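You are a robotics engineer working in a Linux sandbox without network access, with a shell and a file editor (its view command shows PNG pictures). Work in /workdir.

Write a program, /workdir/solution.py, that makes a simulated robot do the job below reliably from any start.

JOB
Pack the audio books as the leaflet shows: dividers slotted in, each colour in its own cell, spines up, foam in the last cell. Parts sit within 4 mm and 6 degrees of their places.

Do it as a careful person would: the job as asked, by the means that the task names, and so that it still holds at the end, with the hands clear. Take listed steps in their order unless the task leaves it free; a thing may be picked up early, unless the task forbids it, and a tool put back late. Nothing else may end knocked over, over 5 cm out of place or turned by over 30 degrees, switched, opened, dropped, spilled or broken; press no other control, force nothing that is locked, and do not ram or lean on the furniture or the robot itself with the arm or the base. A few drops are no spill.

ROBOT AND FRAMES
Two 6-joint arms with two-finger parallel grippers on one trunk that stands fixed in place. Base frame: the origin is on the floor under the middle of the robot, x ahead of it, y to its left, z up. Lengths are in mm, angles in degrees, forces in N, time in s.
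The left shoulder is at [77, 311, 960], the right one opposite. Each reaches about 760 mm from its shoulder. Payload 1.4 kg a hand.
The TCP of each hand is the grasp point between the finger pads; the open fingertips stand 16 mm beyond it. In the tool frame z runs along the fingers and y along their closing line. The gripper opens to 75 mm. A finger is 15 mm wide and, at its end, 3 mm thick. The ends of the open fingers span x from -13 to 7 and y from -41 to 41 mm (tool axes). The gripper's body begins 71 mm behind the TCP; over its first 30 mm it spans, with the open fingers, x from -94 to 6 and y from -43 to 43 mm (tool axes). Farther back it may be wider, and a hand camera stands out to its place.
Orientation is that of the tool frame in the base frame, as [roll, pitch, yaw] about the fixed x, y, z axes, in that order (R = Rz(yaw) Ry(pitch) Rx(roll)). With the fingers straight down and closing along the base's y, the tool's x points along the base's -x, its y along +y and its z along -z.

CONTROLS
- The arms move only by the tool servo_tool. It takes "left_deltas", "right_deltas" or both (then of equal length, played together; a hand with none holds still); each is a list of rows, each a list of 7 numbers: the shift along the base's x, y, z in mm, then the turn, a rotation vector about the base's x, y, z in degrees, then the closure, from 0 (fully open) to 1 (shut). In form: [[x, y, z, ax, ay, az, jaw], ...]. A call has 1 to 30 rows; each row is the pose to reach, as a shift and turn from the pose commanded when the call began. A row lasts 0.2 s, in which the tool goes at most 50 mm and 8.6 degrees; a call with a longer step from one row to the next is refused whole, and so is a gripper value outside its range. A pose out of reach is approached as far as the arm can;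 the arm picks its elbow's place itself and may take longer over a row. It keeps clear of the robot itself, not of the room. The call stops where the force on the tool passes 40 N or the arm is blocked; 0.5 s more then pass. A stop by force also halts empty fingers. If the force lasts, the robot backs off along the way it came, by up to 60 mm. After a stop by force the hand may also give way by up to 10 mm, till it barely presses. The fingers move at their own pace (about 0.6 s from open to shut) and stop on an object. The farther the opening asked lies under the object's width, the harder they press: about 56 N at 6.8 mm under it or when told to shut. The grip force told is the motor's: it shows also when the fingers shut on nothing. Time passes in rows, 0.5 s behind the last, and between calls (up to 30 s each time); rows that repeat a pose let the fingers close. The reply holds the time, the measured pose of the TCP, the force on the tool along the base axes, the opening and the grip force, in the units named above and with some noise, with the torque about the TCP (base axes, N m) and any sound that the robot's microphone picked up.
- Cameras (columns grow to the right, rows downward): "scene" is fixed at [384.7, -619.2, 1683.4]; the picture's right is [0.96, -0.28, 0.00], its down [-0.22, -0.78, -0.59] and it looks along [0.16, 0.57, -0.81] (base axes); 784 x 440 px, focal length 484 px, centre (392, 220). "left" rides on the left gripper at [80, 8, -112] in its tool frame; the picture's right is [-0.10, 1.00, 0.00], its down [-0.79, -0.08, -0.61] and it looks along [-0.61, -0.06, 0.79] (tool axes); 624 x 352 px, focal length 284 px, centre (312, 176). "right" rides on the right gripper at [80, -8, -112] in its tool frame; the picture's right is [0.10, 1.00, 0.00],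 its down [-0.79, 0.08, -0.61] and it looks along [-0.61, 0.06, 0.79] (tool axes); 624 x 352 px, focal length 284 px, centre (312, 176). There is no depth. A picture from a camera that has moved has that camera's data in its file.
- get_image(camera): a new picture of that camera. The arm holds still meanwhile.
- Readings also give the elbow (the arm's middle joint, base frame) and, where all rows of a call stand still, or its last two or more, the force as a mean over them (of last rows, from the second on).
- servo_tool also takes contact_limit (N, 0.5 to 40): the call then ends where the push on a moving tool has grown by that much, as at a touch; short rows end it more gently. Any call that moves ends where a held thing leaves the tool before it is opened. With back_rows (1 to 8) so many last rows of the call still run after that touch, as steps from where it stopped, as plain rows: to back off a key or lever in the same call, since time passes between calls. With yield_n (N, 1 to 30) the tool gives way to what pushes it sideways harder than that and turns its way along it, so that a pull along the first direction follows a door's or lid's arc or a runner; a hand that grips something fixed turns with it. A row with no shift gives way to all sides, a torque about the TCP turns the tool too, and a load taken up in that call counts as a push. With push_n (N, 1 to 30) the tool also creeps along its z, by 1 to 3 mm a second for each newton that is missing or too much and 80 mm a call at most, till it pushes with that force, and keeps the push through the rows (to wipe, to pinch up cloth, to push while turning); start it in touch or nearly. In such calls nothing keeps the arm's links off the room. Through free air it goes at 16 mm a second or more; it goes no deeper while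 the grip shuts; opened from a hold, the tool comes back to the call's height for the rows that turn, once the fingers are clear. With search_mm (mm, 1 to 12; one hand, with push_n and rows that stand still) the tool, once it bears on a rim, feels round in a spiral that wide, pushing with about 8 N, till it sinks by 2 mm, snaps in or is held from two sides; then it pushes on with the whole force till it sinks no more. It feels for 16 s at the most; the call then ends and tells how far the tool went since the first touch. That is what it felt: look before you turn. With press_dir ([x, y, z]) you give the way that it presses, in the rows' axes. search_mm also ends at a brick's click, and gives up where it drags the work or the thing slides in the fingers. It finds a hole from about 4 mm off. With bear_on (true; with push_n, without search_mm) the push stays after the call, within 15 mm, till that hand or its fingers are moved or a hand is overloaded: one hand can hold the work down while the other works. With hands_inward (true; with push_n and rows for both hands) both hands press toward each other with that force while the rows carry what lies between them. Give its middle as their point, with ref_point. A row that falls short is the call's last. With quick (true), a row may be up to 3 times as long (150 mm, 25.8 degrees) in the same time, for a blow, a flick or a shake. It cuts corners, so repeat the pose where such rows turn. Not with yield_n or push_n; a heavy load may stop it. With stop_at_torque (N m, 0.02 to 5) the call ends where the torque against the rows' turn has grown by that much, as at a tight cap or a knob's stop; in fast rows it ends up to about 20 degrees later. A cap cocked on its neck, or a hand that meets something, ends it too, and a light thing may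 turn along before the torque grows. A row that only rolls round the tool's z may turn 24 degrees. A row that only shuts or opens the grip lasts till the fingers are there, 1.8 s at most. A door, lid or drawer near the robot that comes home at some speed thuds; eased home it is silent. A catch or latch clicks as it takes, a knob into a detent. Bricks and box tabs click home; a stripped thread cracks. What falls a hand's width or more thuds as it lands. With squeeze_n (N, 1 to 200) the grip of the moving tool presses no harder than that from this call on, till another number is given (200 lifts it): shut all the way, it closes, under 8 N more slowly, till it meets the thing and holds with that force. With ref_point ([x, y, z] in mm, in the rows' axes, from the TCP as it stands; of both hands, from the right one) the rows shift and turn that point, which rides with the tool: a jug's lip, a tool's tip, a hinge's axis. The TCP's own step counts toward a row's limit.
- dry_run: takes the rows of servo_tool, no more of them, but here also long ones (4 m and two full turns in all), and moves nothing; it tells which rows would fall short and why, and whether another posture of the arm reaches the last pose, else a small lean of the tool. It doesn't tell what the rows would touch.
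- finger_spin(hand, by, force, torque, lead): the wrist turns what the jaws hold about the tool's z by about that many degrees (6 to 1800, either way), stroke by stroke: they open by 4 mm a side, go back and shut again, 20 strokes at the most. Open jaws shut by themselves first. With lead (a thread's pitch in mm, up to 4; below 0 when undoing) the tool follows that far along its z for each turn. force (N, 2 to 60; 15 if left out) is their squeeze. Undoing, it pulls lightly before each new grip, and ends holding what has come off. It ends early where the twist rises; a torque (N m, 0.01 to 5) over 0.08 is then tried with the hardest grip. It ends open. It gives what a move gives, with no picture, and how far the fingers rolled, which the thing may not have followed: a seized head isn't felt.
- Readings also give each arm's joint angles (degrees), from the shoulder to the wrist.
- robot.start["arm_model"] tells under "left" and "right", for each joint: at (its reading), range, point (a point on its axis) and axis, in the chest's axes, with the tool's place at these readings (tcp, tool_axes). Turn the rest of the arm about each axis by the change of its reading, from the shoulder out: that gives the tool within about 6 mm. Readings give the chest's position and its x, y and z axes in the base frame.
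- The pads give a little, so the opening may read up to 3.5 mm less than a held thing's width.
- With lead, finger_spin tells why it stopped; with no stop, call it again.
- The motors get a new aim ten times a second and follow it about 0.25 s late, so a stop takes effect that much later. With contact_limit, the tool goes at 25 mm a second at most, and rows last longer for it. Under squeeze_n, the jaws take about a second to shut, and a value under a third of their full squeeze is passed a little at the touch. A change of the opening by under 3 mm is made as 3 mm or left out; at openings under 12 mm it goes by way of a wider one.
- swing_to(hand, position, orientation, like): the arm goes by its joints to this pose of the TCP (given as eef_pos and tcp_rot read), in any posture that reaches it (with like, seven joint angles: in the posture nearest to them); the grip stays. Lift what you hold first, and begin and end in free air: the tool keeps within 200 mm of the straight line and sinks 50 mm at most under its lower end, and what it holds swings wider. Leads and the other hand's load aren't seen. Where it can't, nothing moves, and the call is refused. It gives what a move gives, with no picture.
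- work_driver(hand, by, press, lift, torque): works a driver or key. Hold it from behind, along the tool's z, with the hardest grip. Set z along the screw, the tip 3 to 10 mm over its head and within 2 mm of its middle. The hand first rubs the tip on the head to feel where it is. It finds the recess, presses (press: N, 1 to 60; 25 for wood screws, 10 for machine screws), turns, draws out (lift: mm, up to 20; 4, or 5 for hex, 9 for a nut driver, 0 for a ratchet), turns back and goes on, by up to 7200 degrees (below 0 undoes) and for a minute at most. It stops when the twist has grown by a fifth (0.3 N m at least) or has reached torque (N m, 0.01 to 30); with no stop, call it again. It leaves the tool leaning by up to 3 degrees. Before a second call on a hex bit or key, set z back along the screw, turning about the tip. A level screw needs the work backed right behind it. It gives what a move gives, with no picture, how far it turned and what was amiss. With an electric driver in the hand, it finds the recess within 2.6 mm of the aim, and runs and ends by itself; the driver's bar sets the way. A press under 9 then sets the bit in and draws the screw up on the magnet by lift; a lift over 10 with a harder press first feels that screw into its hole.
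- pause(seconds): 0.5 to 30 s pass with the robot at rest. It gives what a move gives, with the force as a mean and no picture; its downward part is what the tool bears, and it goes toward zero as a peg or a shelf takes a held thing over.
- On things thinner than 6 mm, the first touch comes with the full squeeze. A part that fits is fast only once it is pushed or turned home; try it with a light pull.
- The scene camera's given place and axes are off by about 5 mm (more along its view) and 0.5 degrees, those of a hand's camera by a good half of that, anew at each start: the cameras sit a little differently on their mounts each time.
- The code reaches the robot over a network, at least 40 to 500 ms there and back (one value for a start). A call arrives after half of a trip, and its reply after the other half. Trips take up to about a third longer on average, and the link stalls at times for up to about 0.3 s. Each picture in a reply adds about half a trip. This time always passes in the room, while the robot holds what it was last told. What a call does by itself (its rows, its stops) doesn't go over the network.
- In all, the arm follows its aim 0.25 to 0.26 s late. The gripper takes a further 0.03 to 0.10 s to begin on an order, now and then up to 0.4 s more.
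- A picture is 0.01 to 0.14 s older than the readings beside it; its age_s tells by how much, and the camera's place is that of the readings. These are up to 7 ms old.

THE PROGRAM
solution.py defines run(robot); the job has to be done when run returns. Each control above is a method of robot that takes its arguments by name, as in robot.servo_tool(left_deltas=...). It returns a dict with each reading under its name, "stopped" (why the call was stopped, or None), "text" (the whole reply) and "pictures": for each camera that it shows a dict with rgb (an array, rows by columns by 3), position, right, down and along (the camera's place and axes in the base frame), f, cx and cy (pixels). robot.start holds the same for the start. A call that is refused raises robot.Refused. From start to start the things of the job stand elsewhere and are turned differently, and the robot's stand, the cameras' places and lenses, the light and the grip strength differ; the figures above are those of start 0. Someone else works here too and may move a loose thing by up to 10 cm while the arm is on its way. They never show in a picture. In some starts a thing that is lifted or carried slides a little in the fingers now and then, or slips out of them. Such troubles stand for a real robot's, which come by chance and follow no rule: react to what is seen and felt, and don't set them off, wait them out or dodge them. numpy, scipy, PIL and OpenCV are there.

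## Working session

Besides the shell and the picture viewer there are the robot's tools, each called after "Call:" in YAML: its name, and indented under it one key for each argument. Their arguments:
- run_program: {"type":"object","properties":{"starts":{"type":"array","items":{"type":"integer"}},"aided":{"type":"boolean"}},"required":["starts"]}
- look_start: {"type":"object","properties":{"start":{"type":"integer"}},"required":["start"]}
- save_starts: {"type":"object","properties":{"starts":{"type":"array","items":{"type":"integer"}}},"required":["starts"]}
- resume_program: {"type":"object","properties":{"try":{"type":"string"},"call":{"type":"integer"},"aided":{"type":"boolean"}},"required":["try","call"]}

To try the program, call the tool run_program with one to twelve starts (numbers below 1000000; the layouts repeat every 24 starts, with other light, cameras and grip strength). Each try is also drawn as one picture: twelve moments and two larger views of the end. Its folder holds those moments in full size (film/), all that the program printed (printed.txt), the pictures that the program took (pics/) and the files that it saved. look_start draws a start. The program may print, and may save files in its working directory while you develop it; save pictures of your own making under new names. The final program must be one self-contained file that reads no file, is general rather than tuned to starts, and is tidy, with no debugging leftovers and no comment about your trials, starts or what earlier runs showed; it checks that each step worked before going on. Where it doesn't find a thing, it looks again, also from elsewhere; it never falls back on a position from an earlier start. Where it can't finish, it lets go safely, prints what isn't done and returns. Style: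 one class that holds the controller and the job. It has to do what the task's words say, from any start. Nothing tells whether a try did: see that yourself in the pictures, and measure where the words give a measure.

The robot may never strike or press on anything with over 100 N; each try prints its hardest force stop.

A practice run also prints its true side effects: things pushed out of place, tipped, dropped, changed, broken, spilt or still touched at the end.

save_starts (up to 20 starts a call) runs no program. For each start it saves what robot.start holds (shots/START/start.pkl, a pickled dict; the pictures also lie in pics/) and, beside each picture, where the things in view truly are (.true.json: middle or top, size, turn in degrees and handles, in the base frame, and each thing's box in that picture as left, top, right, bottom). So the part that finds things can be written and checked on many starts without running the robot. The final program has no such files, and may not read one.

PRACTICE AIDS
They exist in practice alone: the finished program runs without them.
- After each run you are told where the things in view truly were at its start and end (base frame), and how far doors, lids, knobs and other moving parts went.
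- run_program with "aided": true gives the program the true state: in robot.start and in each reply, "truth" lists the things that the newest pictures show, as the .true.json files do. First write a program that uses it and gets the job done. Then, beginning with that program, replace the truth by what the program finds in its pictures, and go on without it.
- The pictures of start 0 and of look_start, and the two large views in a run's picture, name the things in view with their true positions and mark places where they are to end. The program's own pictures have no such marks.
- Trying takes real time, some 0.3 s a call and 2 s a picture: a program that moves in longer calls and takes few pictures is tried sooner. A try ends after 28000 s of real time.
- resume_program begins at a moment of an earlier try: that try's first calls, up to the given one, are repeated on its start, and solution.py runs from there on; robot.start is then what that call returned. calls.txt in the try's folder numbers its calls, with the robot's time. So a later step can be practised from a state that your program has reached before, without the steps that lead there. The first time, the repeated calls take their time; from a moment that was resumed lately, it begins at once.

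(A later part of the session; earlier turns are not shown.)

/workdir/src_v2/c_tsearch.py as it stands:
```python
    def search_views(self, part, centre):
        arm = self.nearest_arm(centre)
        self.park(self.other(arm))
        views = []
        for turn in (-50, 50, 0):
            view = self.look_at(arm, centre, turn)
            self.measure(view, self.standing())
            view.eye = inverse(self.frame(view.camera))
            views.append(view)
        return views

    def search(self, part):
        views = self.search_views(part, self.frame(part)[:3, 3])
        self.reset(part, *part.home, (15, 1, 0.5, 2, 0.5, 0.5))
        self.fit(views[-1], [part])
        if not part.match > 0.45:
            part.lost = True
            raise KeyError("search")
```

```bash
cd /workdir && cat src/a_head.py src/b_core.py
```

```text
"""Packs the audio book box as its leaflet shows.

The box is slid between the two racks, where both hands reach it. The comb and
the cross dividers are slotted in, the cassettes go into their cells by colour
and the foam block goes in last.

All things are modelled as sets of cuboids, whose edges are fitted to the
pictures. One Kalman filter holds the poses of the things together with the
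errors of the arms and cameras. Lengths are in mm, angles in degrees.
"""
import itertools

import cv2
import numpy as np
from scipy.optimize import linear_sum_assignment
from scipy.spatial.transform import Rotation

TABLE = 740.0
BOX_HALF = (124.2, 90.3)
RIM, FLOOR, WALL, LINER, GROOVE, PITCH = 57.0, 9.0, 5.8, 4.2, 5.0, 41.0
RACK_HALF = (135.0, 125.0)
BOARD = 6.0
SIZES = {"cassette": (109.0, 17.0, 70.0), "foam": (108.0, 34.0, 68.0),
         "comb": (167.0, 3.0, 48.0), "cross": (235.0, 3.0, 48.0)}

# The leaflet's rows, from left to right as seen from the label.
BACK_ROW = ("red", "yellow", "blue", "white")
FRONT_ROW = ("green", "orange", "purple", "foam")
SHADES = {"red": (170, 35, 35), "yellow": (205, 170, 30), "blue": (35, 75, 170),
          "white": (200, 200, 195), "green": (30, 120, 60), "orange": (215, 105, 30),
          "purple": (95, 45, 145)}

DIVIDERS = ("comb", "cross")

# Where along a part the fingers take it, and the hand's tilt. More tilt reaches farther.
SPOTS = {"comb": ((-62, 8), (-62, 15), (-62, 25), (-62, 32)),
         "cross": ((-68, 8), (-68, 15), (-72, 22), (-78, 30), (-80, 38))}
SPOTS["cassette"] = SPOTS["foam"] = ((0, 5), (-5, 12), (-12, 18), (-20, 24), (-28, 29), (-34, 33),
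                                     (-38, 38), (-40, 42))

OPENING = 75.0
MATCH = 0.38  # the share of a thing's edges that a picture has to show
BITE = 18.0  # how far the fingertips reach down a part
CRUISE = TABLE + 98  # the lowest point of a hand or its load on the way
CUBE = np.array(list(itertools.product((-1.0, 1.0), repeat=3)))
STANDING = np.array([1, 1, 0.02, 0.005, 0.005, 0.3])  # how a thing on the table can shift


class Record:
    """A bundle of named values."""

    def __init__(self, **values):
        self.__dict__.update(values)


class Trouble(Exception):
    """A step that could not be done."""


# ---------------------------------------------------------------- geometry

def pose(shift=(0, 0, 0), turn=(0, 0, 0)):
    """A 4x4 transform from a shift and a rotation vector."""
    matrix = np.eye(4)
    matrix[:3, :3] = cv2.Rodrigues(np.radians(np.asarray(turn, float)))[0]
    matrix[:3, 3] = shift
    return matrix


def poses(shifts, turns):
    matrices = np.tile(np.eye(4), (len(shifts), 1, 1))
    matrices[:, :3, :3], matrices[:, :3, 3] = turns.as_matrix(), shifts
    return matrices


def twist(matrix):
    """The shift and the rotation vector of a transform."""
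    return np.r_[matrix[:3, 3], Rotation.from_matrix(matrix[:3, :3]).as_rotvec(degrees=True)]


def inverse(matrix):
    result = np.eye(4)
    result[:3, :3] = matrix[:3, :3].T
    result[:3, 3] = -result[:3, :3] @ matrix[:3, 3]
    return result


def apply(matrix, points):
    return np.asarray(points, float) @ matrix[:3, :3].T + matrix[:3, 3]


def offset(start, end):
    """Shift and turn from one pose to another, both along the base axes."""
    step = end @ inverse(start)
    return np.r_[end[:3, 3] - start[:3, 3], twist(step)[3:]]


def moved(matrix, shift=(0, 0, 0), turn=(0, 0, 0)):
    """A pose shifted and turned about its own origin, along the base axes."""
    result = pose(turn=turn) @ matrix
    result[:3, 3] = matrix[:3, 3] + shift
    return result


def heading(matrix):
    return np.degrees(np.arctan2(matrix[1, 0], matrix[0, 0]))


def wrapped(angle, period=360.0):
    return (angle + period / 2) % period - period / 2


def hand_pose(position, azimuth=0.0, tilt=0.0):
    """Fingers down, then tilted towards the azimuth, in which the hand's camera looks."""
    return pose(position, (0, 0, azimuth)) @ pose(turn=(0, 180 - tilt, 0))


# ---------------------------------------------------------------- shapes
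# A shape is an array of cuboids (lowest and highest corner). Its origin is the
# middle of its underside, x runs along it and z is up.

def block(x, y, z):
    return np.sort(np.array([x, y, z], float)).T


def box_shape():
    length, width = BOX_HALF
    inner_x, inner_y, gap = length - WALL, width - WALL, GROOVE / 2
    stops = np.r_[LINER - inner_y, [k * PITCH + side * gap for k in (-1, 0, 1) for side in (-1, 1)],
                  inner_y - LINER].reshape(-1, 2)
    blocks = [block((-length, length), (-width, width), (0, FLOOR))]
    for side in (-1, 1):
        blocks.append(block((-length, length), (side * inner_y, side * width), (0, RIM)))
        blocks.append(block((side * inner_x, side * length), (-width, width), (0, RIM)))
        blocks += [block((end * gap, end * (inner_x - LINER)),
                         (side * (inner_y - LINER), side * inner_y), (FLOOR, RIM)) for end in (-1, 1)]
        blocks += [block((side * (inner_x - LINER), side * inner_x), span, (FLOOR, RIM))
                   for span in stops]
    return np.array(blocks)


def part_shape(kind):
    length, thickness, height = SIZES[kind]
    across = (-thickness / 2, thickness / 2)
    if kind not in ("comb", "cross"):
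        return np.array([block((-length / 2, length / 2), across, (0, height))])
    slots = (-PITCH, 0, PITCH) if kind == "comb" else (0,)
    stops = np.r_[-length / 2, [slot + side * GROOVE / 2 for slot in slots for side in (-1, 1)],
                  length / 2].reshape(-1, 2)
    back = (0, height / 2) if kind == "comb" else (height / 2, height)
    return np.array([block((-length / 2, length / 2), across, back)]
                    + [block(span, across, (0, height)) for span in stops])


def rack_slots(side):
    """Where the cassettes and the dividers stand on a rack; side is +1 for the left one."""
    cassettes = [(x, side * y) for y in (-100, -60, -20, 20) for x in (-66, 66)]
    del cassettes[1]
    return cassettes, [(0, side * 67), (0, side * 107)]


def rack_shape(side):
    blocks = [block((-RACK_HALF[0], RACK_HALF[0]), (-RACK_HALF[1], RACK_HALF[1]), (0, BOARD))]
    for slots, half, gap in zip(rack_slots(side), (50, 100), (9.5, 2.5)):
        blocks += [block((x - half, x + half), (y + k * gap, y + k * (gap + 3)), (BOARD, BOARD + 14))
                   for x, y in slots for k in (-1, 1)]
    return np.array(blocks)


def finger_drop(tilt):
    """How far the lowest corner of a fingertip is below the TCP at this tilt."""
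    return 16 * np.cos(np.radians(tilt)) + 7 * np.sin(np.radians(tilt))


def face_grip(kind, along, tilt, lean=0.0):
    """The hand's pose in a part's frame, and its opening, for a grip over the top edge.

    A hand that leans to one side turns the part as it closes.
    """
    _, thickness, height = SIZES[kind]
    half, cos, sin = thickness / 2, np.cos(np.radians(lean)), abs(np.sin(np.radians(lean)))
    tips = half * (cos - sin) - BITE
    far, near = half * (cos + sin), (tips * sin - half) / cos
    middle = (along, np.sign(lean) * (far + near) / 2, tips + finger_drop(tilt))
    return (pose((0, 0, height - half), (lean, 0, 0)) @ hand_pose(middle, 0, tilt),
            min(far - near + 19, OPENING))


def hand_hulls(opening):
    """Corner points of the two fingers, the gripper's body and the camera, in the tool frame."""
    finger = np.array([(7, 0, 16), (-13, 0, 16), (7, 3, 16), (-13, 3, 16), (7, 0, -71),
                       (-94, 0, -71), (-94, 25, -71), (7, 25, -60), (7, 25, -90)], float)
    return ([(finger + (0, opening / 2, 0)) * (1, side, 1) for side in (-1, 1)]
            + [CUBE * (51, 46, 21) + (-44, 0, -89), CUBE * (50, 18, 16) + (50, 0, -116)])


def hand_points(opening):
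    """Points all over the hand, in the tool frame."""
    return np.vstack([np.linspace(hull[a], hull[b], 9) for hull in hand_hulls(opening)
                      for a, b in itertools.combinations(range(len(hull)), 2)])


def corners(shape):
    low, high = shape[:, 0].min(0), shape[:, 1].max(0)
    return np.array(list(itertools.product(*zip(low, high))))


def footprint(shape):
    return corners(shape)[-1, :2]


def clearance(first, first_half, second, second_half):
    """The gap between rectangles given by (x, y, heading) and half sizes; below 0 they overlap."""
    first, second = np.asarray(first, float), np.asarray(second, float)
    between = (second[..., 0] - first[..., 0]) + 1j * (second[..., 1] - first[..., 1])
    turn = np.radians(second[..., 2] - first[..., 2])
    cos, sin, gaps = np.abs(np.cos(turn)), np.abs(np.sin(turn)), []
    for place, own, other in ((first, first_half, second_half), (second, second_half, first_half)):
        local = between * np.exp(-1j * np.radians(place[..., 2]))
        gaps += [np.abs(local.real) - own[0] - cos * other[0] - sin * other[1],
                 np.abs(local.imag) - own[1] - sin * other[0] - cos * other[1]]
    return np.max(gaps, axis=0)


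def edge_points(shape, spacing):
    """Points on the cuboids' edges, with direction, edge number and the two face normals."""
    rows = []
    for low, high in shape:
        for axis, ends in itertools.product(range(3), itertools.product((0, 1), repeat=2)):
            count = max(1, int((high[axis] - low[axis]) / spacing))
            points, normals = np.empty((count, 3)), np.zeros(3)
            points[:, axis] = low[axis] + (np.arange(count) + 0.5) / count * (high[axis] - low[axis])
            for other, end in zip(np.delete(np.arange(3), axis), ends):
                points[:, other] = (low, high)[end][other]
                normals[other] = 2 * end - 1
            rows.append(np.c_[points, np.tile(np.r_[np.eye(3)[axis], normals, len(rows)], (count, 1))])
    rows = np.vstack(rows)
    return Record(point=rows[:, :3], along=rows[:, 3:6], normals=rows[:, 6:9],
                  edge=rows[:, 9].astype(int))


def face_points(size, spacing):
    """Points on the faces of a block around the origin, each with its share of the area along the normal."""
    counts, rows = np.ceil(size / spacing).astype(int), []
    for axis, side in itertools.product(range(3), (-1, 1)):
        lines = [(np.arange(count) + 0.5) / count - 0.5 for count in counts]
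        lines[axis] = [side / 2]
        area = side * np.eye(3)[axis] * np.prod(np.delete(size / counts, axis))
        rows += [np.r_[size * point, area] for point in itertools.product(*lines)]
    return Record(point=np.array(rows)[:, :3], area=np.array(rows)[:, 3:])


def cast(origin, directions, solids):
    """Depth, solid and face axis that each ray meets first; solids are (pose, shape) pairs."""
    depth = np.full(len(directions), np.inf)
    solid, face = np.full((2, len(directions)), -1)
    for number, (matrix, shape) in enumerate(solids):
        start = apply(inverse(matrix), origin)
        local = directions @ matrix[:3, :3]
        slope = 1 / np.where(np.abs(local) < 1e-9, 1e-9, local)
        bounds = (corners(shape)[[0, -1], None] - start) * slope
        rays = np.flatnonzero(bounds.min(0).max(1) < bounds.max(0).min(1))
        low, high = ((shape[:, k] - start) * slope[rays, None] for k in (0, 1))
        entry = np.minimum(low, high)
        near, far = entry.max(2), np.maximum(low, high).min(2)
        near = np.where((near < far) & (near > 0), near, np.inf)
        first = (np.arange(len(rays)), near.argmin(1))
        closer = near[first] < depth[rays]
        rays = rays[closer]
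        depth[rays], solid[rays], face[rays] = near[first][closer], number, entry[first].argmax(1)[closer]
    return depth, solid, face


# ---------------------------------------------------------------- pictures

def camera_pose(picture):
    matrix = np.eye(4)
    axes = np.transpose([picture["right"], picture["down"], picture["along"]])
    matrix[:3, :3], matrix[:3, 3] = Rotation.from_matrix(axes).as_matrix(), picture["position"]
    return matrix


def prepared(view):
    """Adds to a view what the edge fits work on: log colours with the hue stressed, and edge maps."""
    log = np.log(view.rgb + 20)
    view.features = np.ascontiguousarray(2 * log - 1.4 * log.mean(2, keepdims=True))
    view.coarse, view.fine = edge_maps(view.features, view.hidden)
    return view


def hue(rgb):
    """Red over green and green over blue, as logarithms."""
    return -np.diff(np.log(np.asarray(rgb, np.float32) + 12), axis=-1)


def project(view, points):
    """Pixels of points that are given in the camera's frame."""
    return view.focal * points[..., :2] / np.maximum(points[..., 2:], 1.0) + view.centre


def look_up(maps, pixels, layer=0):
    """Values of a stack of maps at the nearest pixels; zero outside the picture."""
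    _, height, width = maps.shape
    column, row = np.rint(pixels[..., 0]).astype(np.int32), np.rint(pixels[..., 1]).astype(np.int32)
    inside = (column >= 0) & (column < width) & (row >= 0) & (row < height)
    return maps.take((layer * height + row) * width + column, mode="clip") * inside


def blurred(image, sigma):
    return cv2.GaussianBlur(image, (0, 0), sigma)


def edge_maps(features, hidden):
    """How much each pixel looks like an edge, for twelve directions, coarse and fine."""
    smooth = blurred(features, 0.8)
    gx, gy = cv2.Sobel(smooth, -1, 1, 0) / 8, cv2.Sobel(smooth, -1, 0, 1) / 8
    xx, xy, yy = (np.einsum("ijk,ijk->ij", a, b) for a, b in ((gx, gx), (gx, gy), (gy, gy)))
    power = [np.sqrt(np.abs(c * c * xx + 2 * c * s * xy + s * s * yy)) for c, s in
             ((np.float32(np.cos(a)), np.float32(np.sin(a))) for a in np.arange(12) * np.pi / 12)]
    coarse, fine = [], []
    for k in range(12):
        edge = np.tanh(np.maximum(power[k] - 1.5 * power[k - 6], 0) / 0.06)
        clutter = 0.7 * blurred(edge, 6)
        coarse.append(1.6 * (blurred(edge, 2) - clutter) * ~hidden)
        fine.append((blurred(edge, 0.7) - clutter) * ~hidden)
    return np.array(coarse), np.array(fine)


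def direction_layer(normals):
    return np.rint(np.arctan2(normals[:, 1], normals[:, 0]) * 12 / np.pi).astype(np.int32) % 12


def nearest_edges(features, pixels, normals, reach):
    """Distance along each normal to the likeliest edge, and how clear that edge is."""
    steps = np.arange(-2 * reach - 1, 2 * reach + 1.1, 0.5)
    tangents = normals @ [[0, -1], [1, 0]]
    profile = 0
    for slide in (-1.5, -0.5, 0.5, 1.5):
        grid = ((pixels + slide * tangents)[:, None] + steps[:, None] * normals[:, None])
        profile = profile + cv2.remap(features, grid.astype(np.float32), None, cv2.INTER_CUBIC,
                                      borderMode=cv2.BORDER_REPLICATE) / 4
    contrast = np.linalg.norm(profile[:, 4:] - profile[:, :-4], axis=2)
    before, peak, after = contrast[:, :-2], contrast[:, 1:-1], contrast[:, 2:]
    steps = steps[3:-3]
    merit = ((peak >= before) & (peak > after)) * np.tanh(peak / 0.4) * np.exp(-0.5 * (steps / reach) ** 2)
    best = (np.arange(len(merit)), merit.argmax(1))
    before, peak, after, found = before[best], peak[best], after[best], merit[best] > 0
< truncated lines 348-532 >
...or a nominal pose, and by how much they miss it."""
        angles, weights = np.array([0, 35, 85, 40, 90, 0.0]), np.array([1, 1, 1, 3, 3, 3])
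        for _ in range(25):
            miss = offset(self.chain(arm, angles)[0], goal) * weights
            if np.linalg.norm(miss) < 0.1:
                break
            rates = self.jacobian(arm, angles) * weights[:, None]
            step = np.linalg.solve(rates.T @ rates + 0.01 * np.eye(6), rates.T @ miss)
            step *= min(1, 35 / np.abs(step).max())
            angles = np.clip(angles + step, *arm.limits.T)
        return angles, np.linalg.norm(miss)

    def as_read(self, arm, goal):
        """What the readings will tell when the hand truly has this pose."""
        reading = arm.reading @ inverse(self.frame(arm)) @ goal
        for _ in range(2):
            truly = self.true_pose(arm, self.solve(arm, reading)[0], reading, self.mean[arm.states])
            reading = reading @ inverse(truly) @ goal
        return reading

    def slack(self, arm, goal):
        """The degrees that the tightest joint has to spare at this true pose; below 0 it is out of reach."""
        angles, miss = self.solve(arm, arm.reading @ inverse(self.frame(arm)) @ goal)
        return min(np.abs(arm.limits - angles[:, None]).min(), max(angles[2] - 16, 0) / 2) - miss

    def reaches(self, arm, goal):
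        return self.slack(arm, goal) > 6

    # ------------------------------------------------------------ seeing

    def make_camera(self, name, arm, spread):
        place = camera_pose(self.robot.start["pictures"][name])
        if arm is not None:
            place = inverse(arm.reading) @ place
        return Record(kind="camera", name=name, parent=arm, place=place, states=self.add_states(spread))

    def snap(self, camera):
        """Takes a picture and prepares it for fitting."""
        picture = self.robot.get_image(camera=camera.name)["pictures"][camera.name]
        if camera.parent is not None:
            self.renew_remainder(camera.parent, picture)
        view = Record(camera=camera, rgb=np.array(picture["rgb"], np.float32), focal=picture["f"],
                      centre=np.array([picture["cx"], picture["cy"]]) - 0.5)
        view.hidden = np.any([self.arm_mask(view, arm, self.frame(arm), arm.angles)
                              for arm in self.arms], axis=0)
        return prepared(view)

    def renew_remainder(self, arm, picture):
        """The farther the arm has moved since its last picture, the less its remainder holds."""
        arm.reading = camera_pose(picture) @ inverse(arm.camera.place)
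        kept = 0.98 * np.exp(-0.5 * np.sum((arm.angles - arm.seen_at) ** 2) / 30 ** 2)
        states, arm.seen_at = arm.states[-6:], arm.angles
        self.mean[states] *= kept
        self.covariance[states] *= kept
        self.covariance[:, states] *= kept
        self.covariance[states, states] += (1 - kept ** 2) * self.ARM_SPREAD[-6:] ** 2

    def arm_mask(self, view, arm, hand, angles):
        """The pixels that an arm may hide."""
        mask = np.zeros(view.rgb.shape[:2], np.uint8)
        hulls = hand_hulls(arm.width)
        if arm is view.camera.parent:
            del hulls[3:]
        else:
            links = np.vstack([apply(inverse(hand), self.chain(arm, angles)[1][1:5]), (-44, 0, -130)])
            hulls += [36 * CUBE + point for a, b in zip(links, links[1:]) for point in np.linspace(a, b, 7)]
        to_camera = inverse(self.frame(view.camera)) @ hand
        for hull in hulls:
            points = apply(to_camera, hull)
            if points[:, 2].min() > 10:
                cv2.fillConvexPoly(mask, cv2.convexHull(project(view, points).astype(np.int32)), 1)
        return cv2.dilate(mask, np.ones((11, 11), np.uint8)) > 0

    def visible_edges(self, view, things, mean, alone=False):
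        """Points on those edges of the things that the camera should see."""
        solids = {thing: (self.relative(thing, view.camera, mean), thing.shape)
                  for thing in things + ([] if alone else self.known())}
        columns = []
        for index, thing in enumerate(things):
            matrix = solids[thing][0]
            spacing = np.clip(4 * np.linalg.norm(matrix[:3, 3]) / view.focal, 2, 8)
            edges = edge_points(thing.shape, spacing)
            facing = ((apply(inverse(matrix), (0, 0, 0)) - edges.point) * edges.normals > 0).any(1)
            rough = (edges.point[:, 2] < 0.5) & (thing.parent is None)
            columns.append(np.c_[edges.point, edges.along, apply(matrix, edges.point),
                                 edges.along @ matrix[:3, :3].T, edges.edge + 1000 * index, rough][facing])
        rows = np.vstack(columns)
        pixels = project(view, rows[:, 6:9])
        tangents = project(view, rows[:, 6:9] + 0.1 * rows[:, 9:12]) - pixels
        lengths = np.linalg.norm(tangents, axis=1)
        keep = ((rows[:, 8] > 25) & (lengths * rows[:, 8] > 0.025 * view.focal)
                & (pixels > 3).all(1) & (pixels < np.array(view.hidden.shape[::-1]) - 4).all(1))
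        if not alone:
            keep &= ~look_up(view.hidden[None], pixels)
        rows, pixels, normals = rows[keep], pixels[keep], tangents[keep] / lengths[keep, None] @ [[0, 1], [-1, 0]]
        hits = [cast(np.zeros(3), np.c_[(pixels + k * normals - view.centre) / view.focal, np.ones(len(rows))],
                     list(solids.values())) for k in (-0.02, 0.02)]
        on = [(np.abs(depth - rows[:, 8]) < 0.5) & (solid == rows[:, 12] // 1000) for depth, solid, _ in hits]
        keep = ((on[0] | on[1]) & (np.minimum(hits[0][0], hits[1][0]) > rows[:, 8] - 0.5)
                & ~(on[0] & on[1] & (hits[0][2] == hits[1][2])))
        rows, crease = rows[keep], (on[0] & on[1])[keep]
        _, edge, counts = np.unique(rows[:, 12], return_inverse=True, return_counts=True)
        return Record(point=rows[:, :3], along=rows[:, 3:6], owner=(rows[:, 12] // 1000).astype(int),
                      count=counts[edge], rough=rows[:, 13] > 0, crease=crease,
                      weight=np.where(crease, 0.4, 0.7) / np.sqrt(counts[edge] + 4))

    def edge_geometry(self, view, things, edges, mean):
        """Pixels and normals of edge points, and how they move with their thing."""
        matrices = np.array([self.relative(thing, view.camera, mean) for thing in things])[edges.owner]
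        turns = matrices[:, :3, :3]
        points = np.einsum("nij,nj->ni", turns, edges.point) + matrices[:, :3, 3]
        depth = np.maximum(points[:, 2], 10)[:, None, None]
        rates = view.focal / depth * (turns[:, :2] - points[:, :2, None] / depth * turns[:, 2:])
        tangents = np.einsum("nij,nj->ni", rates, edges.along)
        normals = tangents / np.linalg.norm(tangents, axis=1)[:, None] @ [[0, 1], [-1, 0]]
        rates = np.concatenate([rates, np.radians(np.cross(edges.point[:, None], rates))], axis=2)
        return project(view, points), normals, rates, view.focal / depth[:, 0, 0]

    def fit(self, view, things, least=MATCH):
        """Fits the things' edges to a picture and learns from it if enough of them match.

        Returns the share that matches; it is not a number if the things are out of sight.
        """
        for thing in things:
            thing.match = np.nan
        edges = self.visible_edges(view, things, self.mean)
        if len(edges.point) < 20:
            return np.nan
        values, vectors = np.linalg.eigh(self.covariance)
        root, known = vectors * np.sqrt(np.maximum(values, 0)), {}
        motions = np.vstack([self.relative_sensitivity(thing, view.camera, known) for thing in things]) @ root
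        basis = np.linalg.svd(motions, full_matrices=False)[2].T
        problem = Record(view=view, things=things, root=root @ basis,
                         motions=(motions @ basis).reshape(len(things), 6, -1))
        results = [self.refine(problem, guess) for guess in self.guesses(problem, edges)]
        result = max(results, key=lambda result: result.score)
        if result.match >= least:
            shrink = np.eye(len(result.guess)) - np.linalg.inv(result.information)
            self.mean = self.mean + problem.root @ result.guess
            self.covariance = self.covariance - problem.root @ shrink @ problem.root.T
        for thing, match in zip(things, result.matches):
            thing.match = match
        return result.match

    def fit_loosely(self, view, things, doubts):
        """Fits with more room for some things, given as the arguments of loosen. The room goes if it fails."""
        covariance = self.covariance.copy()
        for doubt in doubts:
            self.loosen(*doubt)
        match = self.fit(view, things, MATCH + 0.04)
        if not match >= MATCH + 0.04:
            self.covariance = covariance
        return match

    def measure(self, view, things):
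        """Fits standing things. If they don't match, the arm or the box may be farther off than thought."""
        match = self.fit(view, things)
        if match < MATCH:
            doubts = [(self.box, STANDING * 6)]
            if view.camera.parent:
                doubts.append((view.camera.parent, (4, 4, 4, 1.2, 1.2, 1.2)))
            self.fit_loosely(view, self.standing(), doubts)
            match = self.fit(view, things, least=np.inf)
        return match

    def guesses(self, problem, edges):
        """The few best starting points for a fit, out of many drawn from what is known so far."""
        view = problem.view
        pixels, normals, rates, _ = self.edge_geometry(view, problem.things, edges, self.mean)
        chosen = self.random.permutation(len(pixels))[:350]
        rates = rates[chosen] @ problem.motions[edges.owner[chosen]]
        pixels, normals = pixels[chosen].astype(np.float32), normals[chosen]
        weights = (edges.weight[chosen] * len(edges.weight) / len(chosen)).astype(np.float32)
        across = np.einsum("ni,nij->nj", normals, rates) / np.sqrt(len(chosen))
        _, spread, axes = np.linalg.svd(across, full_matrices=False)
        used = np.clip(np.sum(spread > 0.3), 1, 8)
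        spread, axes, layers = spread[:used], axes[:used], direction_layer(normals)
        rates = (rates @ axes.T).reshape(-1, used).T.astype(np.float32)

        def score(maps, draws):
            shifted = (pixels + (part.astype(np.float32) @ rates).reshape(len(part), -1, 2)
                       for part in np.array_split(draws, len(draws) // 500 + 1))
            return (np.concatenate([look_up(maps, part, layers) @ weights for part in shifted])
                    - 0.3 * np.sum(draws ** 2, axis=1))

        count = int(np.clip(30 * np.prod(1 + spread / 1.5), 300, 16000))
        draws = np.vstack([np.zeros(used), 1.3 * self.random.normal(size=(count, used))])
        draws = draws[np.argsort(-score(view.coarse, draws))[:40 if count > 2000 else 12]]
        for maps, step in zip([view.coarse] * 4 + [view.fine] * 5, (2, 1.5, 1.5, 1, 1, 1, 0.7, 0.5, 0.4)):
            noise = self.random.normal(size=(len(draws), 24, used)) * np.minimum(0.7 * step / spread, 0.5)
            noise[:, 0] = 0
            trials = draws[:, None] + noise
            scores = score(maps, trials.reshape(-1, used)).reshape(len(draws), -1)
            draws = trials[np.arange(len(draws)), scores.argmax(1)]
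        best = []
        for draw in draws[np.argsort(-scores.max(1))]:
            if all(np.linalg.norm((draw - other) * spread) > 1.5 for other in best):
                best.append(draw)
        return [draw @ axes for draw in best[:3]]

    def refine(self, problem, guess):
        """Robust least squares on the distances between the model's edges and the picture's."""
        view, things = problem.view, problem.things
        for round_, reach in enumerate((2.5, 2.0, 1.5, 1.2)):
            mean = self.mean + problem.root @ guess
            if round_ == 0:
                edges = self.visible_edges(view, things, mean)
                if len(edges.point) < 20:
                    return Record(score=-np.inf, match=0.0, matches=[0.0] * len(things))
            pixels, normals, rates, scale = self.edge_geometry(view, things, edges, mean)
            gaps, clarity = nearest_edges(view.features, pixels, normals, reach)
            rates = np.einsum("ni,nij->nj", np.einsum("ni,nij->nj", normals, rates), problem.motions[edges.owner])
            bias = (0.15 if view.camera.parent else 0.5) ** 2 + (np.where(edges.rough, 1.5, 0.15) * scale) ** 2
            trust = clarity / (0.3 ** 2 + 0.5 * edges.count * bias)
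            step = np.zeros_like(guess)
            for _ in range(4):
                weights = trust / (1 + ((gaps - rates @ step) / (0.6 * reach)) ** 2) ** 2
                information = rates.T @ (rates * weights[:, None]) + np.eye(len(guess))
                step = np.linalg.solve(information, rates.T @ (weights * gaps) - guess)
            guess, gaps = guess + step, gaps - rates @ step
        agreement = clarity * np.exp(-0.5 * (gaps / 0.6) ** 2)
        counted = edges.weight * ~edges.rough
        sums, totals = (np.bincount(edges.owner, terms, len(things)) for terms in (agreement * counted, counted))
        return Record(guess=guess, information=information,
                      score=sums.sum() - 0.3 * guess @ guess, match=sums.sum() / max(totals.sum(), 1e-6),
                      matches=np.where(totals > 1, sums / np.maximum(totals, 1), np.nan))

    def sweep(self, view, thing, xs, ys, yaws, tint=None):
        """Scores of a thing standing at each of a grid of places: by edges, and by its colour."""
        grid = np.array([(x, y, 0) for x in xs for y in ys], float)
        middle, scores = grid.mean(0), []
        to_camera = inverse(self.frame(view.camera))
        shifts = ((grid - middle) @ to_camera[:3, :3].T).astype(np.float32)[:, None]
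        low, high = corners(thing.shape)[[0, -1]]
        inside = low + (high - low) * self.random.uniform(0.05, 0.95, (60, 3))
        kept = thing.parent, thing.place
        for yaw in yaws:
            thing.parent, thing.place = None, pose(middle + (0, 0, TABLE), (0, 0, yaw))
            edges = self.visible_edges(view, [thing], self.mean, alone=True)
            normals = self.edge_geometry(view, [thing], edges, self.mean)[1]
            chosen = self.random.permutation(len(normals))[:160]
            matrix = self.relative(thing, view.camera)
            pixels = project(view, apply(matrix, edges.point[chosen]).astype(np.float32) + shifts)
            weights = np.where(edges.crease[chosen], 0.5, 1)
            score = look_up(view.coarse, pixels, direction_layer(normals[chosen])) @ weights / weights.sum()
            if tint is not None:
                score += look_up(tint[None], project(view, apply(matrix, inside) + shifts)).mean(1)
            scores.append(score)
        thing.parent, thing.place = kept
        places = [(*point[:2], yaw) for yaw in yaws for point in grid]
        return np.array(places), np.concatenate(scores)
```

```bash
cd /workdir && sed -n 340,351p src/a_head.py; sed -n 1,185p src/b_core.py
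```

```text
        profile = profile + cv2.remap(features, grid.astype(np.float32), None, cv2.INTER_CUBIC,
                                      borderMode=cv2.BORDER_REPLICATE) / 4
    contrast = np.linalg.norm(profile[:, 4:] - profile[:, :-4], axis=2)
    before, peak, after = contrast[:, :-2], contrast[:, 1:-1], contrast[:, 2:]
    steps = steps[3:-3]
    merit = ((peak >= before) & (peak > after)) * np.tanh(peak / 0.4) * np.exp(-0.5 * (steps / reach) ** 2)
    best = (np.arange(len(merit)), merit.argmax(1))
    before, peak, after, found = before[best], peak[best], after[best], merit[best] > 0
    shift = steps[best[1]] + 0.25 * (before - after) / np.minimum(before - 2 * peak + after, -1e-6)
    return np.where(found, shift, 0), found * np.tanh(peak / 0.2) ** 2


class Packer:
    """The controller and the job."""

    def __init__(self, robot):
        self.robot = robot
        self.random = np.random.default_rng(0)
        self.mean, self.covariance = np.zeros(0), np.zeros((0, 0))
        self.things, self.parts, self.racks = [], [], []
        self.box = self.foam = self.label_side = None
        self.certain = self.add_states(np.zeros(6))
        self.arms = [self.make_arm(name, side) for name, side in (("left", 1), ("right", -1))]
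        self.scene = self.make_camera("scene", None, [6, 6, 8, 0.5, 0.5, 0.5])

    # ------------------------------------------------------------ the filter

    def add_states(self, spread):
        known = len(self.mean)
        self.mean = np.r_[self.mean, np.zeros(len(spread))]
        self.covariance = np.pad(self.covariance, (0, len(spread)))
        self.covariance[known:, known:] = np.diag(np.square(spread))
        return np.arange(known, len(self.mean))

    def add_thing(self, kind, shape, parent, place, spread):
        thing = Record(kind=kind, name=kind, shape=shape, parent=parent, place=place, match=0.0, lost=False,
                       states=self.add_states(spread))
        self.things.append(thing)
        return thing

    def frame(self, thing, mean=None):
        """The true pose of a thing, camera or hand in the base frame."""
        mean = self.mean if mean is None else mean
        if thing is None:
            return np.eye(4)
        error = mean[thing.states]
        if thing.kind == "arm":
            return self.true_pose(thing, thing.angles, thing.reading, error)
        return self.frame(thing.parent, mean) @ thing.place @ pose(error[:3], error[3:])

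    def sensitivity(self, thing, known):
        """How a frame moves, along its own axes, with each state; known is a cache."""
        if thing is None:
            return np.zeros((6, len(self.mean)))
        if id(thing) not in known:
            back = inverse(self.frame(thing))
            rows = self.carried(back @ self.frame(thing.parent), self.sensitivity(thing.parent, known))
            if thing.kind == "arm":
                for state in thing.states:
                    mean = self.mean.copy()
                    mean[state] += 0.1
                    rows[:, state] = twist(back @ self.frame(thing, mean)) / 0.1
            else:
                rows[:, thing.states] = np.eye(6)
            known[id(thing)] = rows
        return known[id(thing)]

    @staticmethod
    def carried(matrix, rows):
        """Small motions of a frame, seen in another frame in which the first has this pose."""
        turn = matrix[:3, :3] @ rows[3:]
        return np.vstack([matrix[:3, :3] @ rows[:3] + np.cross(matrix[:3, 3], np.radians(turn).T).T, turn])

    def relative(self, thing, base, mean=None):
        return inverse(self.frame(base, mean)) @ self.frame(thing, mean)

    def relative_sensitivity(self, thing, base, known):
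        return (self.sensitivity(thing, known)
                - self.carried(self.relative(base, thing), self.sensitivity(base, known)))

    def attach(self, thing, parent):
        """From now on the thing rides with this parent."""
        change = np.eye(len(self.mean))
        change[thing.states] = self.relative_sensitivity(thing, parent, {})
        self.covariance = change @ self.covariance @ change.T
        thing.place, thing.parent = self.relative(thing, parent), parent
        self.mean[thing.states] = 0

    def reframe(self, thing, change):
        """Describes a symmetrical thing in another of its frames."""
        error, rates = self.mean[thing.states], self.carried(inverse(change), np.eye(6))
        thing.place = thing.place @ pose(error[:3], error[3:]) @ change
        self.mean[thing.states] = 0
        self.covariance[thing.states] = rates @ self.covariance[thing.states]
        self.covariance[:, thing.states] = self.covariance[:, thing.states] @ rates.T

    def loosen(self, thing, spread, pivot=(0, 0, 0)):
        """Allows for an unseen shift of a thing and a turn about this point of it."""
        noise = self.carried(pose(pivot), np.diag(np.asarray(spread, float)))
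        self.covariance[np.ix_(thing.states[-6:], thing.states[-6:])] += noise @ noise.T

    def reset(self, thing, parent, place, spread, axes=slice(None)):
        """Gives a thing a new place and forgets what was known about these axes of it."""
        thing.parent, thing.place, thing.lost = parent, place, False
        self.mean[thing.states] = 0
        self.covariance[thing.states[axes]] = 0
        self.covariance[:, thing.states[axes]] = 0
        self.loosen(thing, spread)

    def lose(self, thing):
        """Notes that a thing isn't where it was thought to be."""
        self.reset(thing, None, self.frame(thing), np.zeros(6))
        thing.lost = True

    def known(self):
        return [thing for thing in self.things if not thing.lost and not (thing.parent and thing.parent.lost)]

    def standing(self):
        return [thing for thing in self.known() if thing.parent not in self.arms]

    def family(self, parent):
        return [parent] + [part for part in self.parts if part.parent is parent]

    def load(self, arm):
        return next((thing for thing in self.things if thing.parent is arm), None)

    def ground(self, thing):
        """A thing's x, y and heading."""
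        matrix = self.frame(thing)
        return np.array([*matrix[:2, 3], heading(matrix)])

    # ------------------------------------------------------------ the arms

    # Spread of an arm's errors: joint zeros, joint gains, sag under gravity, shift and
    # lean of its base, and a remainder at the hand that changes with the posture.
    ARM_SPREAD = np.r_[[1, 1, 1, 3, 3, 3], [0.25] * 6, [0.4] * 3, [8, 8, 8, 0.3, 0.3],
                       [0.9] * 3, [0.18] * 3]

    def make_arm(self, name, side):
        start = self.robot.start
        model = start["arm_model"][name]
        chest = np.eye(4)
        chest[:3, :3], chest[:3, 3] = np.transpose(start["chest axes"]), start["chest position"]
        home = np.eye(4)
        home[:3, :3], home[:3, 3] = np.transpose(model["tool_axes"]), model["tcp"]
        limits = np.array(model["range"])
        joints = np.flatnonzero(limits[:, 1] > limits[:, 0])
        axes = np.array(model["axis"])[joints] @ chest[:3, :3].T
        arm = Record(kind="arm", name=name, side=side, parent=None, lost=False, joints=joints,
                     limits=limits[joints], zero=np.array(model["at"])[joints], home=chest @ home,
                     pivots=apply(chest, np.array(model["point"])[joints]),
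                     axes=axes / np.linalg.norm(axes, axis=1)[:, None],
                     states=self.add_states(self.ARM_SPREAD), trim=np.zeros(6), held=0.0)
        self.take_reading(arm, start)
        arm.command, arm.opening, arm.seen_at = arm.reading, arm.width, arm.angles
        arm.camera = self.make_camera(name, arm, [2.5, 2.5, 2.5, 0.3, 0.3, 0.3])
        return arm

    @staticmethod
    def take_reading(arm, reply):
        arm.reading = np.eye(4)
        arm.reading[:3, :3] = Rotation.from_euler("xyz", reply[arm.name + "_tcp_rot"], degrees=True).as_matrix()
        arm.reading[:3, 3] = reply[arm.name + "_eef_pos"]
        arm.angles = np.array(reply[arm.name + "_joint angles"])[arm.joints]
        arm.width = reply[arm.name + "_gripper_width"]

    @staticmethod
    def chain(arm, angles):
        """The hand's nominal pose and the joints' pivots and axes at these angles."""
        matrix, pivots, axes = np.eye(4), np.empty((6, 3)), np.empty((6, 3))
        for k, angle in enumerate(angles - arm.zero):
            pivots[k], axes[k] = apply(matrix, arm.pivots[k]), matrix[:3, :3] @ arm.axes[k]
            step = pose(turn=arm.axes[k] * angle)
            step[:3, 3] = arm.pivots[k] - step[:3, :3] @ arm.pivots[k]
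            matrix = matrix @ step
        return matrix @ arm.home, pivots, axes

    def jacobian(self, arm, angles):
        """The hand's shift and turn for a degree of each joint."""
        hand, pivots, axes = self.chain(arm, angles)
        return np.vstack([np.radians(np.cross(axes, hand[:3, 3] - pivots).T), axes.T])

    def true_pose(self, arm, angles, reading, error):
        nominal, pivots, axes = self.chain(arm, angles)
        levers = apply(nominal, (-30, 0, -100)) - pivots[1:4]
        bend = error[:6] + error[6:12] * (angles - arm.zero) / 60
        bend[1:4] += error[12:15] * np.cross(axes[1:4], levers)[:, 2] / (400, 300, 100)
        base = pose(arm.pivots[0] + error[15:18], (*error[18:20], 0)) @ pose(-arm.pivots[0])
        return (base @ self.chain(arm, angles + bend)[0] @ inverse(nominal) @ reading
                @ pose(error[20:23], error[23:]))

    def solve(self, arm, goal):
        """Joint angles for a nominal pose, and by how much they miss it."""
        angles, weights = np.array([0, 35, 85, 40, 90, 0.0]), np.array([1, 1, 1, 3, 3, 3])
        for _ in range(25):
            miss = offset(self.chain(arm, angles)[0], goal) * weights
            if np.linalg.norm(miss) < 0.1:
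```

```bash
cd /workdir && cat src/c_survey.py src/c_tsearch.py
```

```text
    # ------------------------------------------------------------ finding things

    def overview(self):
        """A scene picture of the whole work area, put together from several poses of the arms."""
        area = np.array([(x, y, TABLE + 30) for x in range(280, 800, 25) for y in range(-380, 500, 25)])
        whole = self.snap(self.scene)
        pixels = project(whole, apply(inverse(self.frame(self.scene)), area))
        for _ in range(4):
            unseen = pixels[look_up(whole.hidden[None], pixels)]
            if len(unseen) < 0.03 * len(area):
                break
            for arm in self.arms:
                if not look_up(self.arm_mask(whole, arm, self.frame(arm), arm.angles)[None], unseen).any():
                    continue
                options = [hand_pose((x, arm.side * y, 1010), arm.side * azimuth, tilt)
                           for x, y, azimuth, tilt in ((250, 480, 0, 0), (300, 130, -20, 0), (290, 300, 0, 0),
                                                       (480, 440, 0, 25), (480, 150, -20, 25))]
                hiding = [look_up(self.arm_mask(whole, arm, hand, self.solve(arm, hand)[0])[None], unseen).sum()
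                          for hand in options]
                self.travel(arm, self.within_reach(arm, options[np.argmin(hiding)]))
            view = self.snap(self.scene)
            fresh = whole.hidden & ~view.hidden
            whole.rgb[fresh], whole.hidden[fresh] = view.rgb[fresh], False
        return prepared(whole)

    @staticmethod
    def tint(view, kind):
        """How well each pixel's colour suits wood, foam, card or a cassette's colour."""
        rgb = blurred(view.rgb, 1)
        light = np.log(rgb.mean(2) / np.percentile(rgb[~view.hidden].mean(1), 85) + 0.01)
        shade, level, spread, give = {"box": ((170, 125, 75), -0.6, 0.2, 0.8), "foam": ((50, 52, 57), -1.3, 0.16, 0.5),
                                      "comb": ((110, 108, 102), -0.5, 0.12, 0.6), "cross": ((110, 108, 102), -0.5, 0.12, 0.6),
                                      }.get(kind) or (SHADES[kind], -0.4, 0.3, 0.9)
        miss = np.sum((hue(rgb) - hue(shade)) ** 2, axis=2) / spread ** 2 + ((light - level) / give) ** 2
        return 0.5 * np.exp(-0.5 * miss) * ~view.hidden

    def best_place(self, view, thing, xs, ys, yaws, tint=None, free=None):
        """Where a thing standing on the table fits a picture best, and how well."""
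        places, scores = self.sweep(view, thing, xs, ys, yaws, tint)
        if free is not None:
            scores = np.where(free(places), scores, -1)
        x, y, yaw = places[scores.argmax()]
        return pose((x, y, TABLE), (0, 0, yaw)), scores.max()

    def find_rack(self, view, arm):
        """Adds the rack on this arm's side, with the parts that stand in it."""
        cassettes, dividers = rack_slots(arm.side)
        full = np.vstack([rack_shape(arm.side)[:1]]
                         + [part_shape("cassette") + (x, y, BOARD) for x, y in cassettes]
                         + [part_shape("cross")[:1] + (x, y, BOARD) for x, y in dividers])
        rack = self.add_thing("rack", full, None, pose(), np.zeros(6))
        place, score = self.best_place(view, rack, range(300, 620, 4), arm.side * np.arange(130, 480, 4), (-4, 0, 4))
        if score < 0.15:
            raise Trouble(f"the {arm.name} rack isn't found")
        rack.shape = rack_shape(arm.side)
        self.reset(rack, None, place, STANDING * 10)
        self.racks.append(rack)
        for x, y in cassettes:
            self.add_part("cassette", rack, (x, y, BOARD), (0.7, 0.5, 0.1, 0.4, 0.05, 0.3))
        for x, y in dividers:
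            self.add_part("cross", rack, (x, y, BOARD), (1.0, 0.6, 0.1, 3.0, 0.05, 0.3))

    def add_part(self, kind, parent, position, spread):
        part = self.add_thing(kind, part_shape(kind), parent, pose(position), spread)
        part.colour, part.hues, part.spot, part.lanes = kind, [], None, (0, 0)
        self.parts.append(part)
        return part

    def find_box(self, view):
        self.box = self.add_thing("box", box_shape(), None, pose(), np.zeros(6))
        place, score = self.best_place(view, self.box, range(330, 790, 6), range(-170, 260, 6), range(-90, 90, 4),
                                       self.tint(view, "box"))
        if score < 0.35:
            raise Trouble("the box isn't found")
        self.reset(self.box, None, place, STANDING * 10)

    def check(self, view, holder):
        """Measures the box or a rack with what is in it."""
        if self.measure(view, self.family(holder)) < MATCH - 0.05:
            self.lose(holder)
            raise Trouble(f"the {holder.name} isn't where it was")

    def find_again(self, holder):
        """Looks around the last place of the box or a rack: in the scene picture, then with the hands' cameras."""
        x, y, yaw = self.ground(holder)
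        around = np.arange(-130, 131, 5)
        whole = Record(kind=holder.kind, parent=None, place=pose(), states=self.certain, shape=np.vstack(
            [holder.shape] + [np.sort(apply(self.relative(part, holder), corners(part.shape)), axis=0)[None, [0, -1]]
                              for part in self.family(holder)[1:]]))
        for arm in (None, *self.arms):
            if arm is not None:
                self.park(self.other(arm))
            view = self.overview() if arm is None else self.look_at(arm, np.array([x, y]), distance=380)
            place, _ = self.best_place(view, whole, x + around, y + around, yaw + np.arange(-45, 46, 3))
            self.reset(holder, None, place, STANDING * 8)
            try:
                self.check(view, holder)
                arm = self.nearest_arm(place[:, 3])
                self.park(self.other(arm))
                return self.check(self.look_at(arm, place[:, 3]), holder)
            except Trouble:
                self.back_off()
        self.reset(holder, None, pose((x, y, TABLE), (0, 0, yaw)), np.zeros(6))
        holder.lost = True
        raise Trouble(f"the {holder.name} isn't found again")

    def find_foam(self, view):
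        """Finds the foam block standing on the table or on a rack. If it isn't seen, it is searched for later."""
        def free(places):
            return np.min([clearance(places, footprint(self.foam.shape), self.ground(other), footprint(other.shape))
                           for other in [self.box] + self.parts[:-1]], axis=0) > -8

        place, score = self.best_place(view, self.foam, range(300, 800, 5), range(-300, 380, 5),
                                       range(-90, 90, 10), self.tint(view, "foam"), free)
        place[2, 3] += BOARD * any(clearance(self.ground(rack), RACK_HALF, (*place[:2, 3], 0), (0, 0)) < 0
                                   for rack in self.racks)
        self.reset(self.foam, None, place, (8, 8, 2, 0.1, 0.1, 6))
        self.foam.lost = score < 0.3

    def note_colours(self, view):
        solids = [(self.relative(thing, view.camera), thing.shape) for thing in self.known()]
        length, thickness, height = SIZES["cassette"]
        spine = [(x, y, height) for x in np.linspace(4 - length / 2, length / 2 - 4, 20) for y in (-5, -2, 2, 5)]
        ends = [(end * length / 2, y, z) for end in (-1, 1) for y in (-4, 0, 4) for z in np.linspace(25, height - 4, 10)]
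        for part in self.parts:
            if part.kind == "cassette":
                points = apply(self.relative(part, view.camera), spine + ends)
                points = points[points[:, 2] > 25]
                depth = cast(np.zeros(3), points / points[:, 2:], solids)[0]
                pixels = project(view, points[np.abs(depth - points[:, 2]) < 1])
                column, row = np.rint(pixels[look_up(~view.hidden[None], pixels)]).astype(int).T
                part.hues += list(hue(view.rgb[row, column]))

    def sort_colours(self):
        """Names the cassettes' colours, two of each. Lettering and glare make many samples pale."""
        cassettes = [part for part in self.parts if part.kind == "cassette"]
        names, costs = list(SHADES) * 2, []
        for part in cassettes:
            if len(part.hues) < 20:
                raise Trouble("a cassette's colour isn't seen")
            hues = np.array(part.hues)
            strong = np.median(hues[np.argsort(np.linalg.norm(hues, axis=1))[len(hues) // 2:]], axis=0)
            costs.append([np.sum((strong - hue(SHADES[name])) ** 2) for name in names])
        for part, column in zip(cassettes, linear_sum_assignment(costs)[1]):
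            part.colour, part.name = names[column], names[column] + " cassette"

    def comb_evidence(self, view, part):
        """How much better the comb's shape fits a divider than a cross divider's."""
        matches = []
        for kind in ("comb", "cross"):
            part.shape = part_shape(kind)
            matches.append(self.fit(view, [part], least=np.inf))
        return np.nan_to_num(matches[0] - matches[1])

    def survey(self):
        """Finds everything in the scene picture, then lets each hand learn its errors on it."""
        view = self.overview()
        for arm in self.arms:
            self.find_rack(view, arm)
        self.find_box(view)
        self.foam = self.add_part("foam", None, (0, 0, 0), np.zeros(6))
        self.find_foam(view)
        if self.fit(view, self.standing(), least=0.3) >= 0.3:
            self.note_colours(view)
        votes = {part: 0.0 for part in self.parts if part.kind == "cross"}
        for arm, rack in zip(self.arms, self.racks):
            self.park(self.other(arm))
            x, y, _ = self.ground(rack)
            seen = 0
            for ahead, inward, height, azimuth, tilt in ((-115, 0, 250, 0, 0), (-90, 120, 200, -25, 8),
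                                                         (-40, 190, 220, 15, 15), (0, 60, 210, 60, 20)):
                view = self.look_from(arm, hand_pose((x + ahead, y - arm.side * inward, TABLE + height),
                                                     -arm.side * azimuth, tilt))
                if self.measure(view, self.standing()) >= MATCH:
                    seen += 1
                    self.note_colours(view)
                    for part in votes:
                        votes[part] += self.comb_evidence(view, part) if part.parent is rack else 0
            if seen < 2:
                raise Trouble(f"the {arm.name} hand's camera doesn't recognise the table")
        comb = max(votes, key=votes.get)
        comb.kind, comb.colour, comb.shape = "comb", "comb", part_shape("comb")
        for part in votes:
            part.name = part.kind + " divider"
        self.sort_colours()


    # ------------------------------------------------------------ searching for a part that has fallen or was moved

    def search(self, part):
        """Looks for a part around its last place, then all over the table."""
        last = self.frame(part)
        elsewhere = [self.ground(holder) + (ahead, 0, 0) for ahead in (0, 190) for holder in (*self.racks, self.box)]
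        for number, centre in enumerate([last[:3, 3], *elsewhere]):
            views = self.search_views(part, centre)
            if self.locate(part, views, centre, heading(last), 80 if number else 45):
                return
        raise Trouble(f"the {part.name} isn't found")

    def search_views(self, part, centre):
        """Pictures of a place from three sides, with the part's colour and the depth of the known things."""
        arm, views = self.nearest_arm(centre), []
        self.park(self.other(arm))
        for turn in (-55, 55, 0):
            view = self.look_at(arm, centre, turn)
            self.measure(view, self.standing())
            view.camera = Record(kind="camera", name=arm.name, parent=None, place=self.frame(arm.camera),
                                 states=self.certain)
            views.append(view)
        return views

    def add_evidence(self, view, part):
        things = self.standing()
        rows, columns = np.mgrid[:view.hidden.shape[0]:2, :view.hidden.shape[1]:2]
        rays = np.c_[(np.c_[columns.ravel(), rows.ravel()] - view.centre) / view.focal, np.ones(rows.size)]
        depth, solid, _ = cast(np.zeros(3), rays, [(self.relative(thing, view.camera), thing.shape) for thing in things])
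        depth += np.array([-4 if thing in self.parts else 5 for thing in things])[solid]
        view.depth = cv2.resize(np.minimum(depth, 2000).reshape(rows.shape), view.hidden.shape[::-1],
                                interpolation=cv2.INTER_NEAREST) * ~view.hidden
        tint = 2 * self.tint(view, part.colour)
        view.tint = tint - 0.15 - 0.7 * blurred(tint, 40)

    def pose_scores(self, views, size, places, fine=False):
        """How well a block of this size suits the views at each pose of its middle, by colour and by edges."""
        faces, edges = face_points(size, 16), edge_points(np.outer((-0.5, 0.5), size)[None], 13)
        scores = np.zeros(len(places))
        for view in views:
            matrices = (inverse(self.frame(view.camera)) @ places).astype(np.float32)
            turns, shifts = matrices[:, :3, :3].swapaxes(1, 2), matrices[:, None, :3, 3]
            eyes = -shifts @ matrices[:, :3, :3]
            points = faces.point.astype(np.float32) @ turns + shifts
            pixels, depths = project(view, points), np.maximum(points[..., 2], 100)
            areas = np.maximum(np.sum((eyes - faces.point) * faces.area, axis=2), 0) * view.focal ** 2 / depths ** 3
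            seen = depths < look_up(view.depth[None], pixels)
            scores += np.sum(seen * areas * look_up(view.tint[None], pixels), axis=1) / 15
            points = edges.point.astype(np.float32) @ turns + shifts
            pixels = project(view, points)
            tangents = project(view, points + edges.along.astype(np.float32) @ turns) - pixels
            layers = direction_layer(tangents.reshape(-1, 2) @ [[0, 1], [-1, 0]]).reshape(len(places), -1)
            outline = ((eyes - edges.point) * edges.normals > 0).sum(2)
            seen = (points[..., 2] < look_up(view.depth[None], pixels)) * np.array([0, 1, 0.4])[outline]
            scores += 13 * np.sum(seen * np.linalg.norm(tangents, axis=2)
                                  * look_up(view.fine if fine else view.coarse, pixels, layers), axis=1)
        return scores

    def likely_poses(self, views, size, centre, yaw, spread):
        """The few best poses of a block's middle: out of many drawn around a place, then improved step by step."""
        random, count = self.random, 40000

        def mixed(shares, *choices):
            return np.choose(random.choice(len(shares), count, p=shares), choices)

        def lowest(places):
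            return places[:, 2, 3] - np.abs(places[:, 2, :3]) @ size / 2

        anyhow, about = random.uniform(-90, 90, (3, count)), random.normal(size=(3, count))
        angles = np.c_[mixed((0.3, 0.3, 0.4), 0, 90, anyhow[0]),
                       mixed((0.5, 0.45, 0.05), 0, 10 * about[1], anyhow[1]),
                       mixed((0.3, 0.3, 0.4), yaw + 3 * about[2], yaw + 15 * about[2], anyhow[2])]
        places = poses(np.c_[centre[:2] + spread * random.normal(size=(count, 2)), np.zeros(count)],
                       Rotation.from_euler("xyz", angles, degrees=True))
        places[:, 2, 3] = TABLE - lowest(places) + mixed((0.2, 0.3, 0.3, 0.2), 0, BOARD, BOARD + 14,
                                                         random.uniform(0, 80, count))
        scores = np.concatenate([self.pose_scores(views, size, part) for part in np.array_split(places, 10)])
        places = places[np.argsort(-scores)[:200]]
        for step, kept in zip(np.geomspace(7, 0.5, 16), np.geomspace(200, 20, 16).astype(int)):
            noise = step * random.normal(size=(kept, 30, 6)) * (random.uniform(size=(kept, 30, 6)) < 0.5)
            noise[:, 0], noise = 0, noise.reshape(-1, 6)
            trials = np.repeat(places[:kept], 30, axis=0) @ poses(
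                noise[:, :3], Rotation.from_rotvec(noise[:, 3:] * 2 / size[[2, 0, 0]]))
            trials[:, 2, 3] += np.maximum(TABLE - lowest(trials), 0)
            scores = self.pose_scores(views, size, trials, step < 1.3).reshape(kept, -1)
            places = trials[np.arange(kept) * 30 + scores.argmax(1)][np.argsort(-scores.max(1))]
        return places

    def locate(self, part, views, centre, yaw, spread):
        """Finds a part's pose in the views, and which of its long edges is its top."""
        size = np.array(SIZES[part.kind])
        for view in views:
            self.add_evidence(view, part)
        middle = self.likely_poses(views, size, centre, yaw, spread)[0]
        ways = [middle @ pose(turn=(roll, 0, 0)) @ pose((0, 0, -size[2] / 2)) for roll in (0, 180)]
        place = max(ways, key=lambda way: self.marks_seen(part, views, way) + 0.15 * way[2, 2])
        self.reset(part, None, place, (2, 2, 2, 2, 1, 1))
        matches = [self.fit(view, [part]) for view in views]
        colour = self.pose_scores(views, size, middle[None], fine=True)[0]
        part.lost = not (np.sum(np.nan_to_num(matches)) > 1.0 and colour > 60)
        return not part.lost

    def marks_seen(self, part, views, place):
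        """How much the picture on a cassette's face, or a divider's slots, stand out where this pose has them."""
        length, thickness, height = SIZES[part.kind]
        plain = [(x, z) for x in np.linspace(3 - length / 2, length / 2 - 3, 12) for z in (3, height - 3)]
        marks = {"cassette": itertools.product(range(15, 47, 5), range(12, 60, 6)), "foam": plain,
                 "comb": itertools.product((-PITCH, 0, PITCH), range(28, 46, 2)),
                 "cross": itertools.product((0,), range(3, 22))}[part.kind]
        marks, contrasts = list(marks), [0]
        for view in views:
            matrix = inverse(self.frame(view.camera)) @ place
            eye = apply(inverse(matrix), (0, 0, 0))
            face, colours = np.sign(eye[1]), []
            for spots in (plain, marks):
                points = apply(matrix, [(face * x, face * thickness / 2, z) for x, z in spots])
                pixels = project(view, points)
                column, row = np.rint(pixels[points[:, 2] < look_up(view.depth[None], pixels)]).astype(int).T
                colours.append(view.features[row, column])
            if min(map(len, colours)) > 6:
                unlike = np.linalg.norm(colours[1] - np.median(colours[0], axis=0), axis=1)
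                contrasts.append(np.tanh(unlike / 0.6).mean() * abs(eye[1]) / np.linalg.norm(eye))
        return sum(contrasts) * (part.kind != "foam")
```

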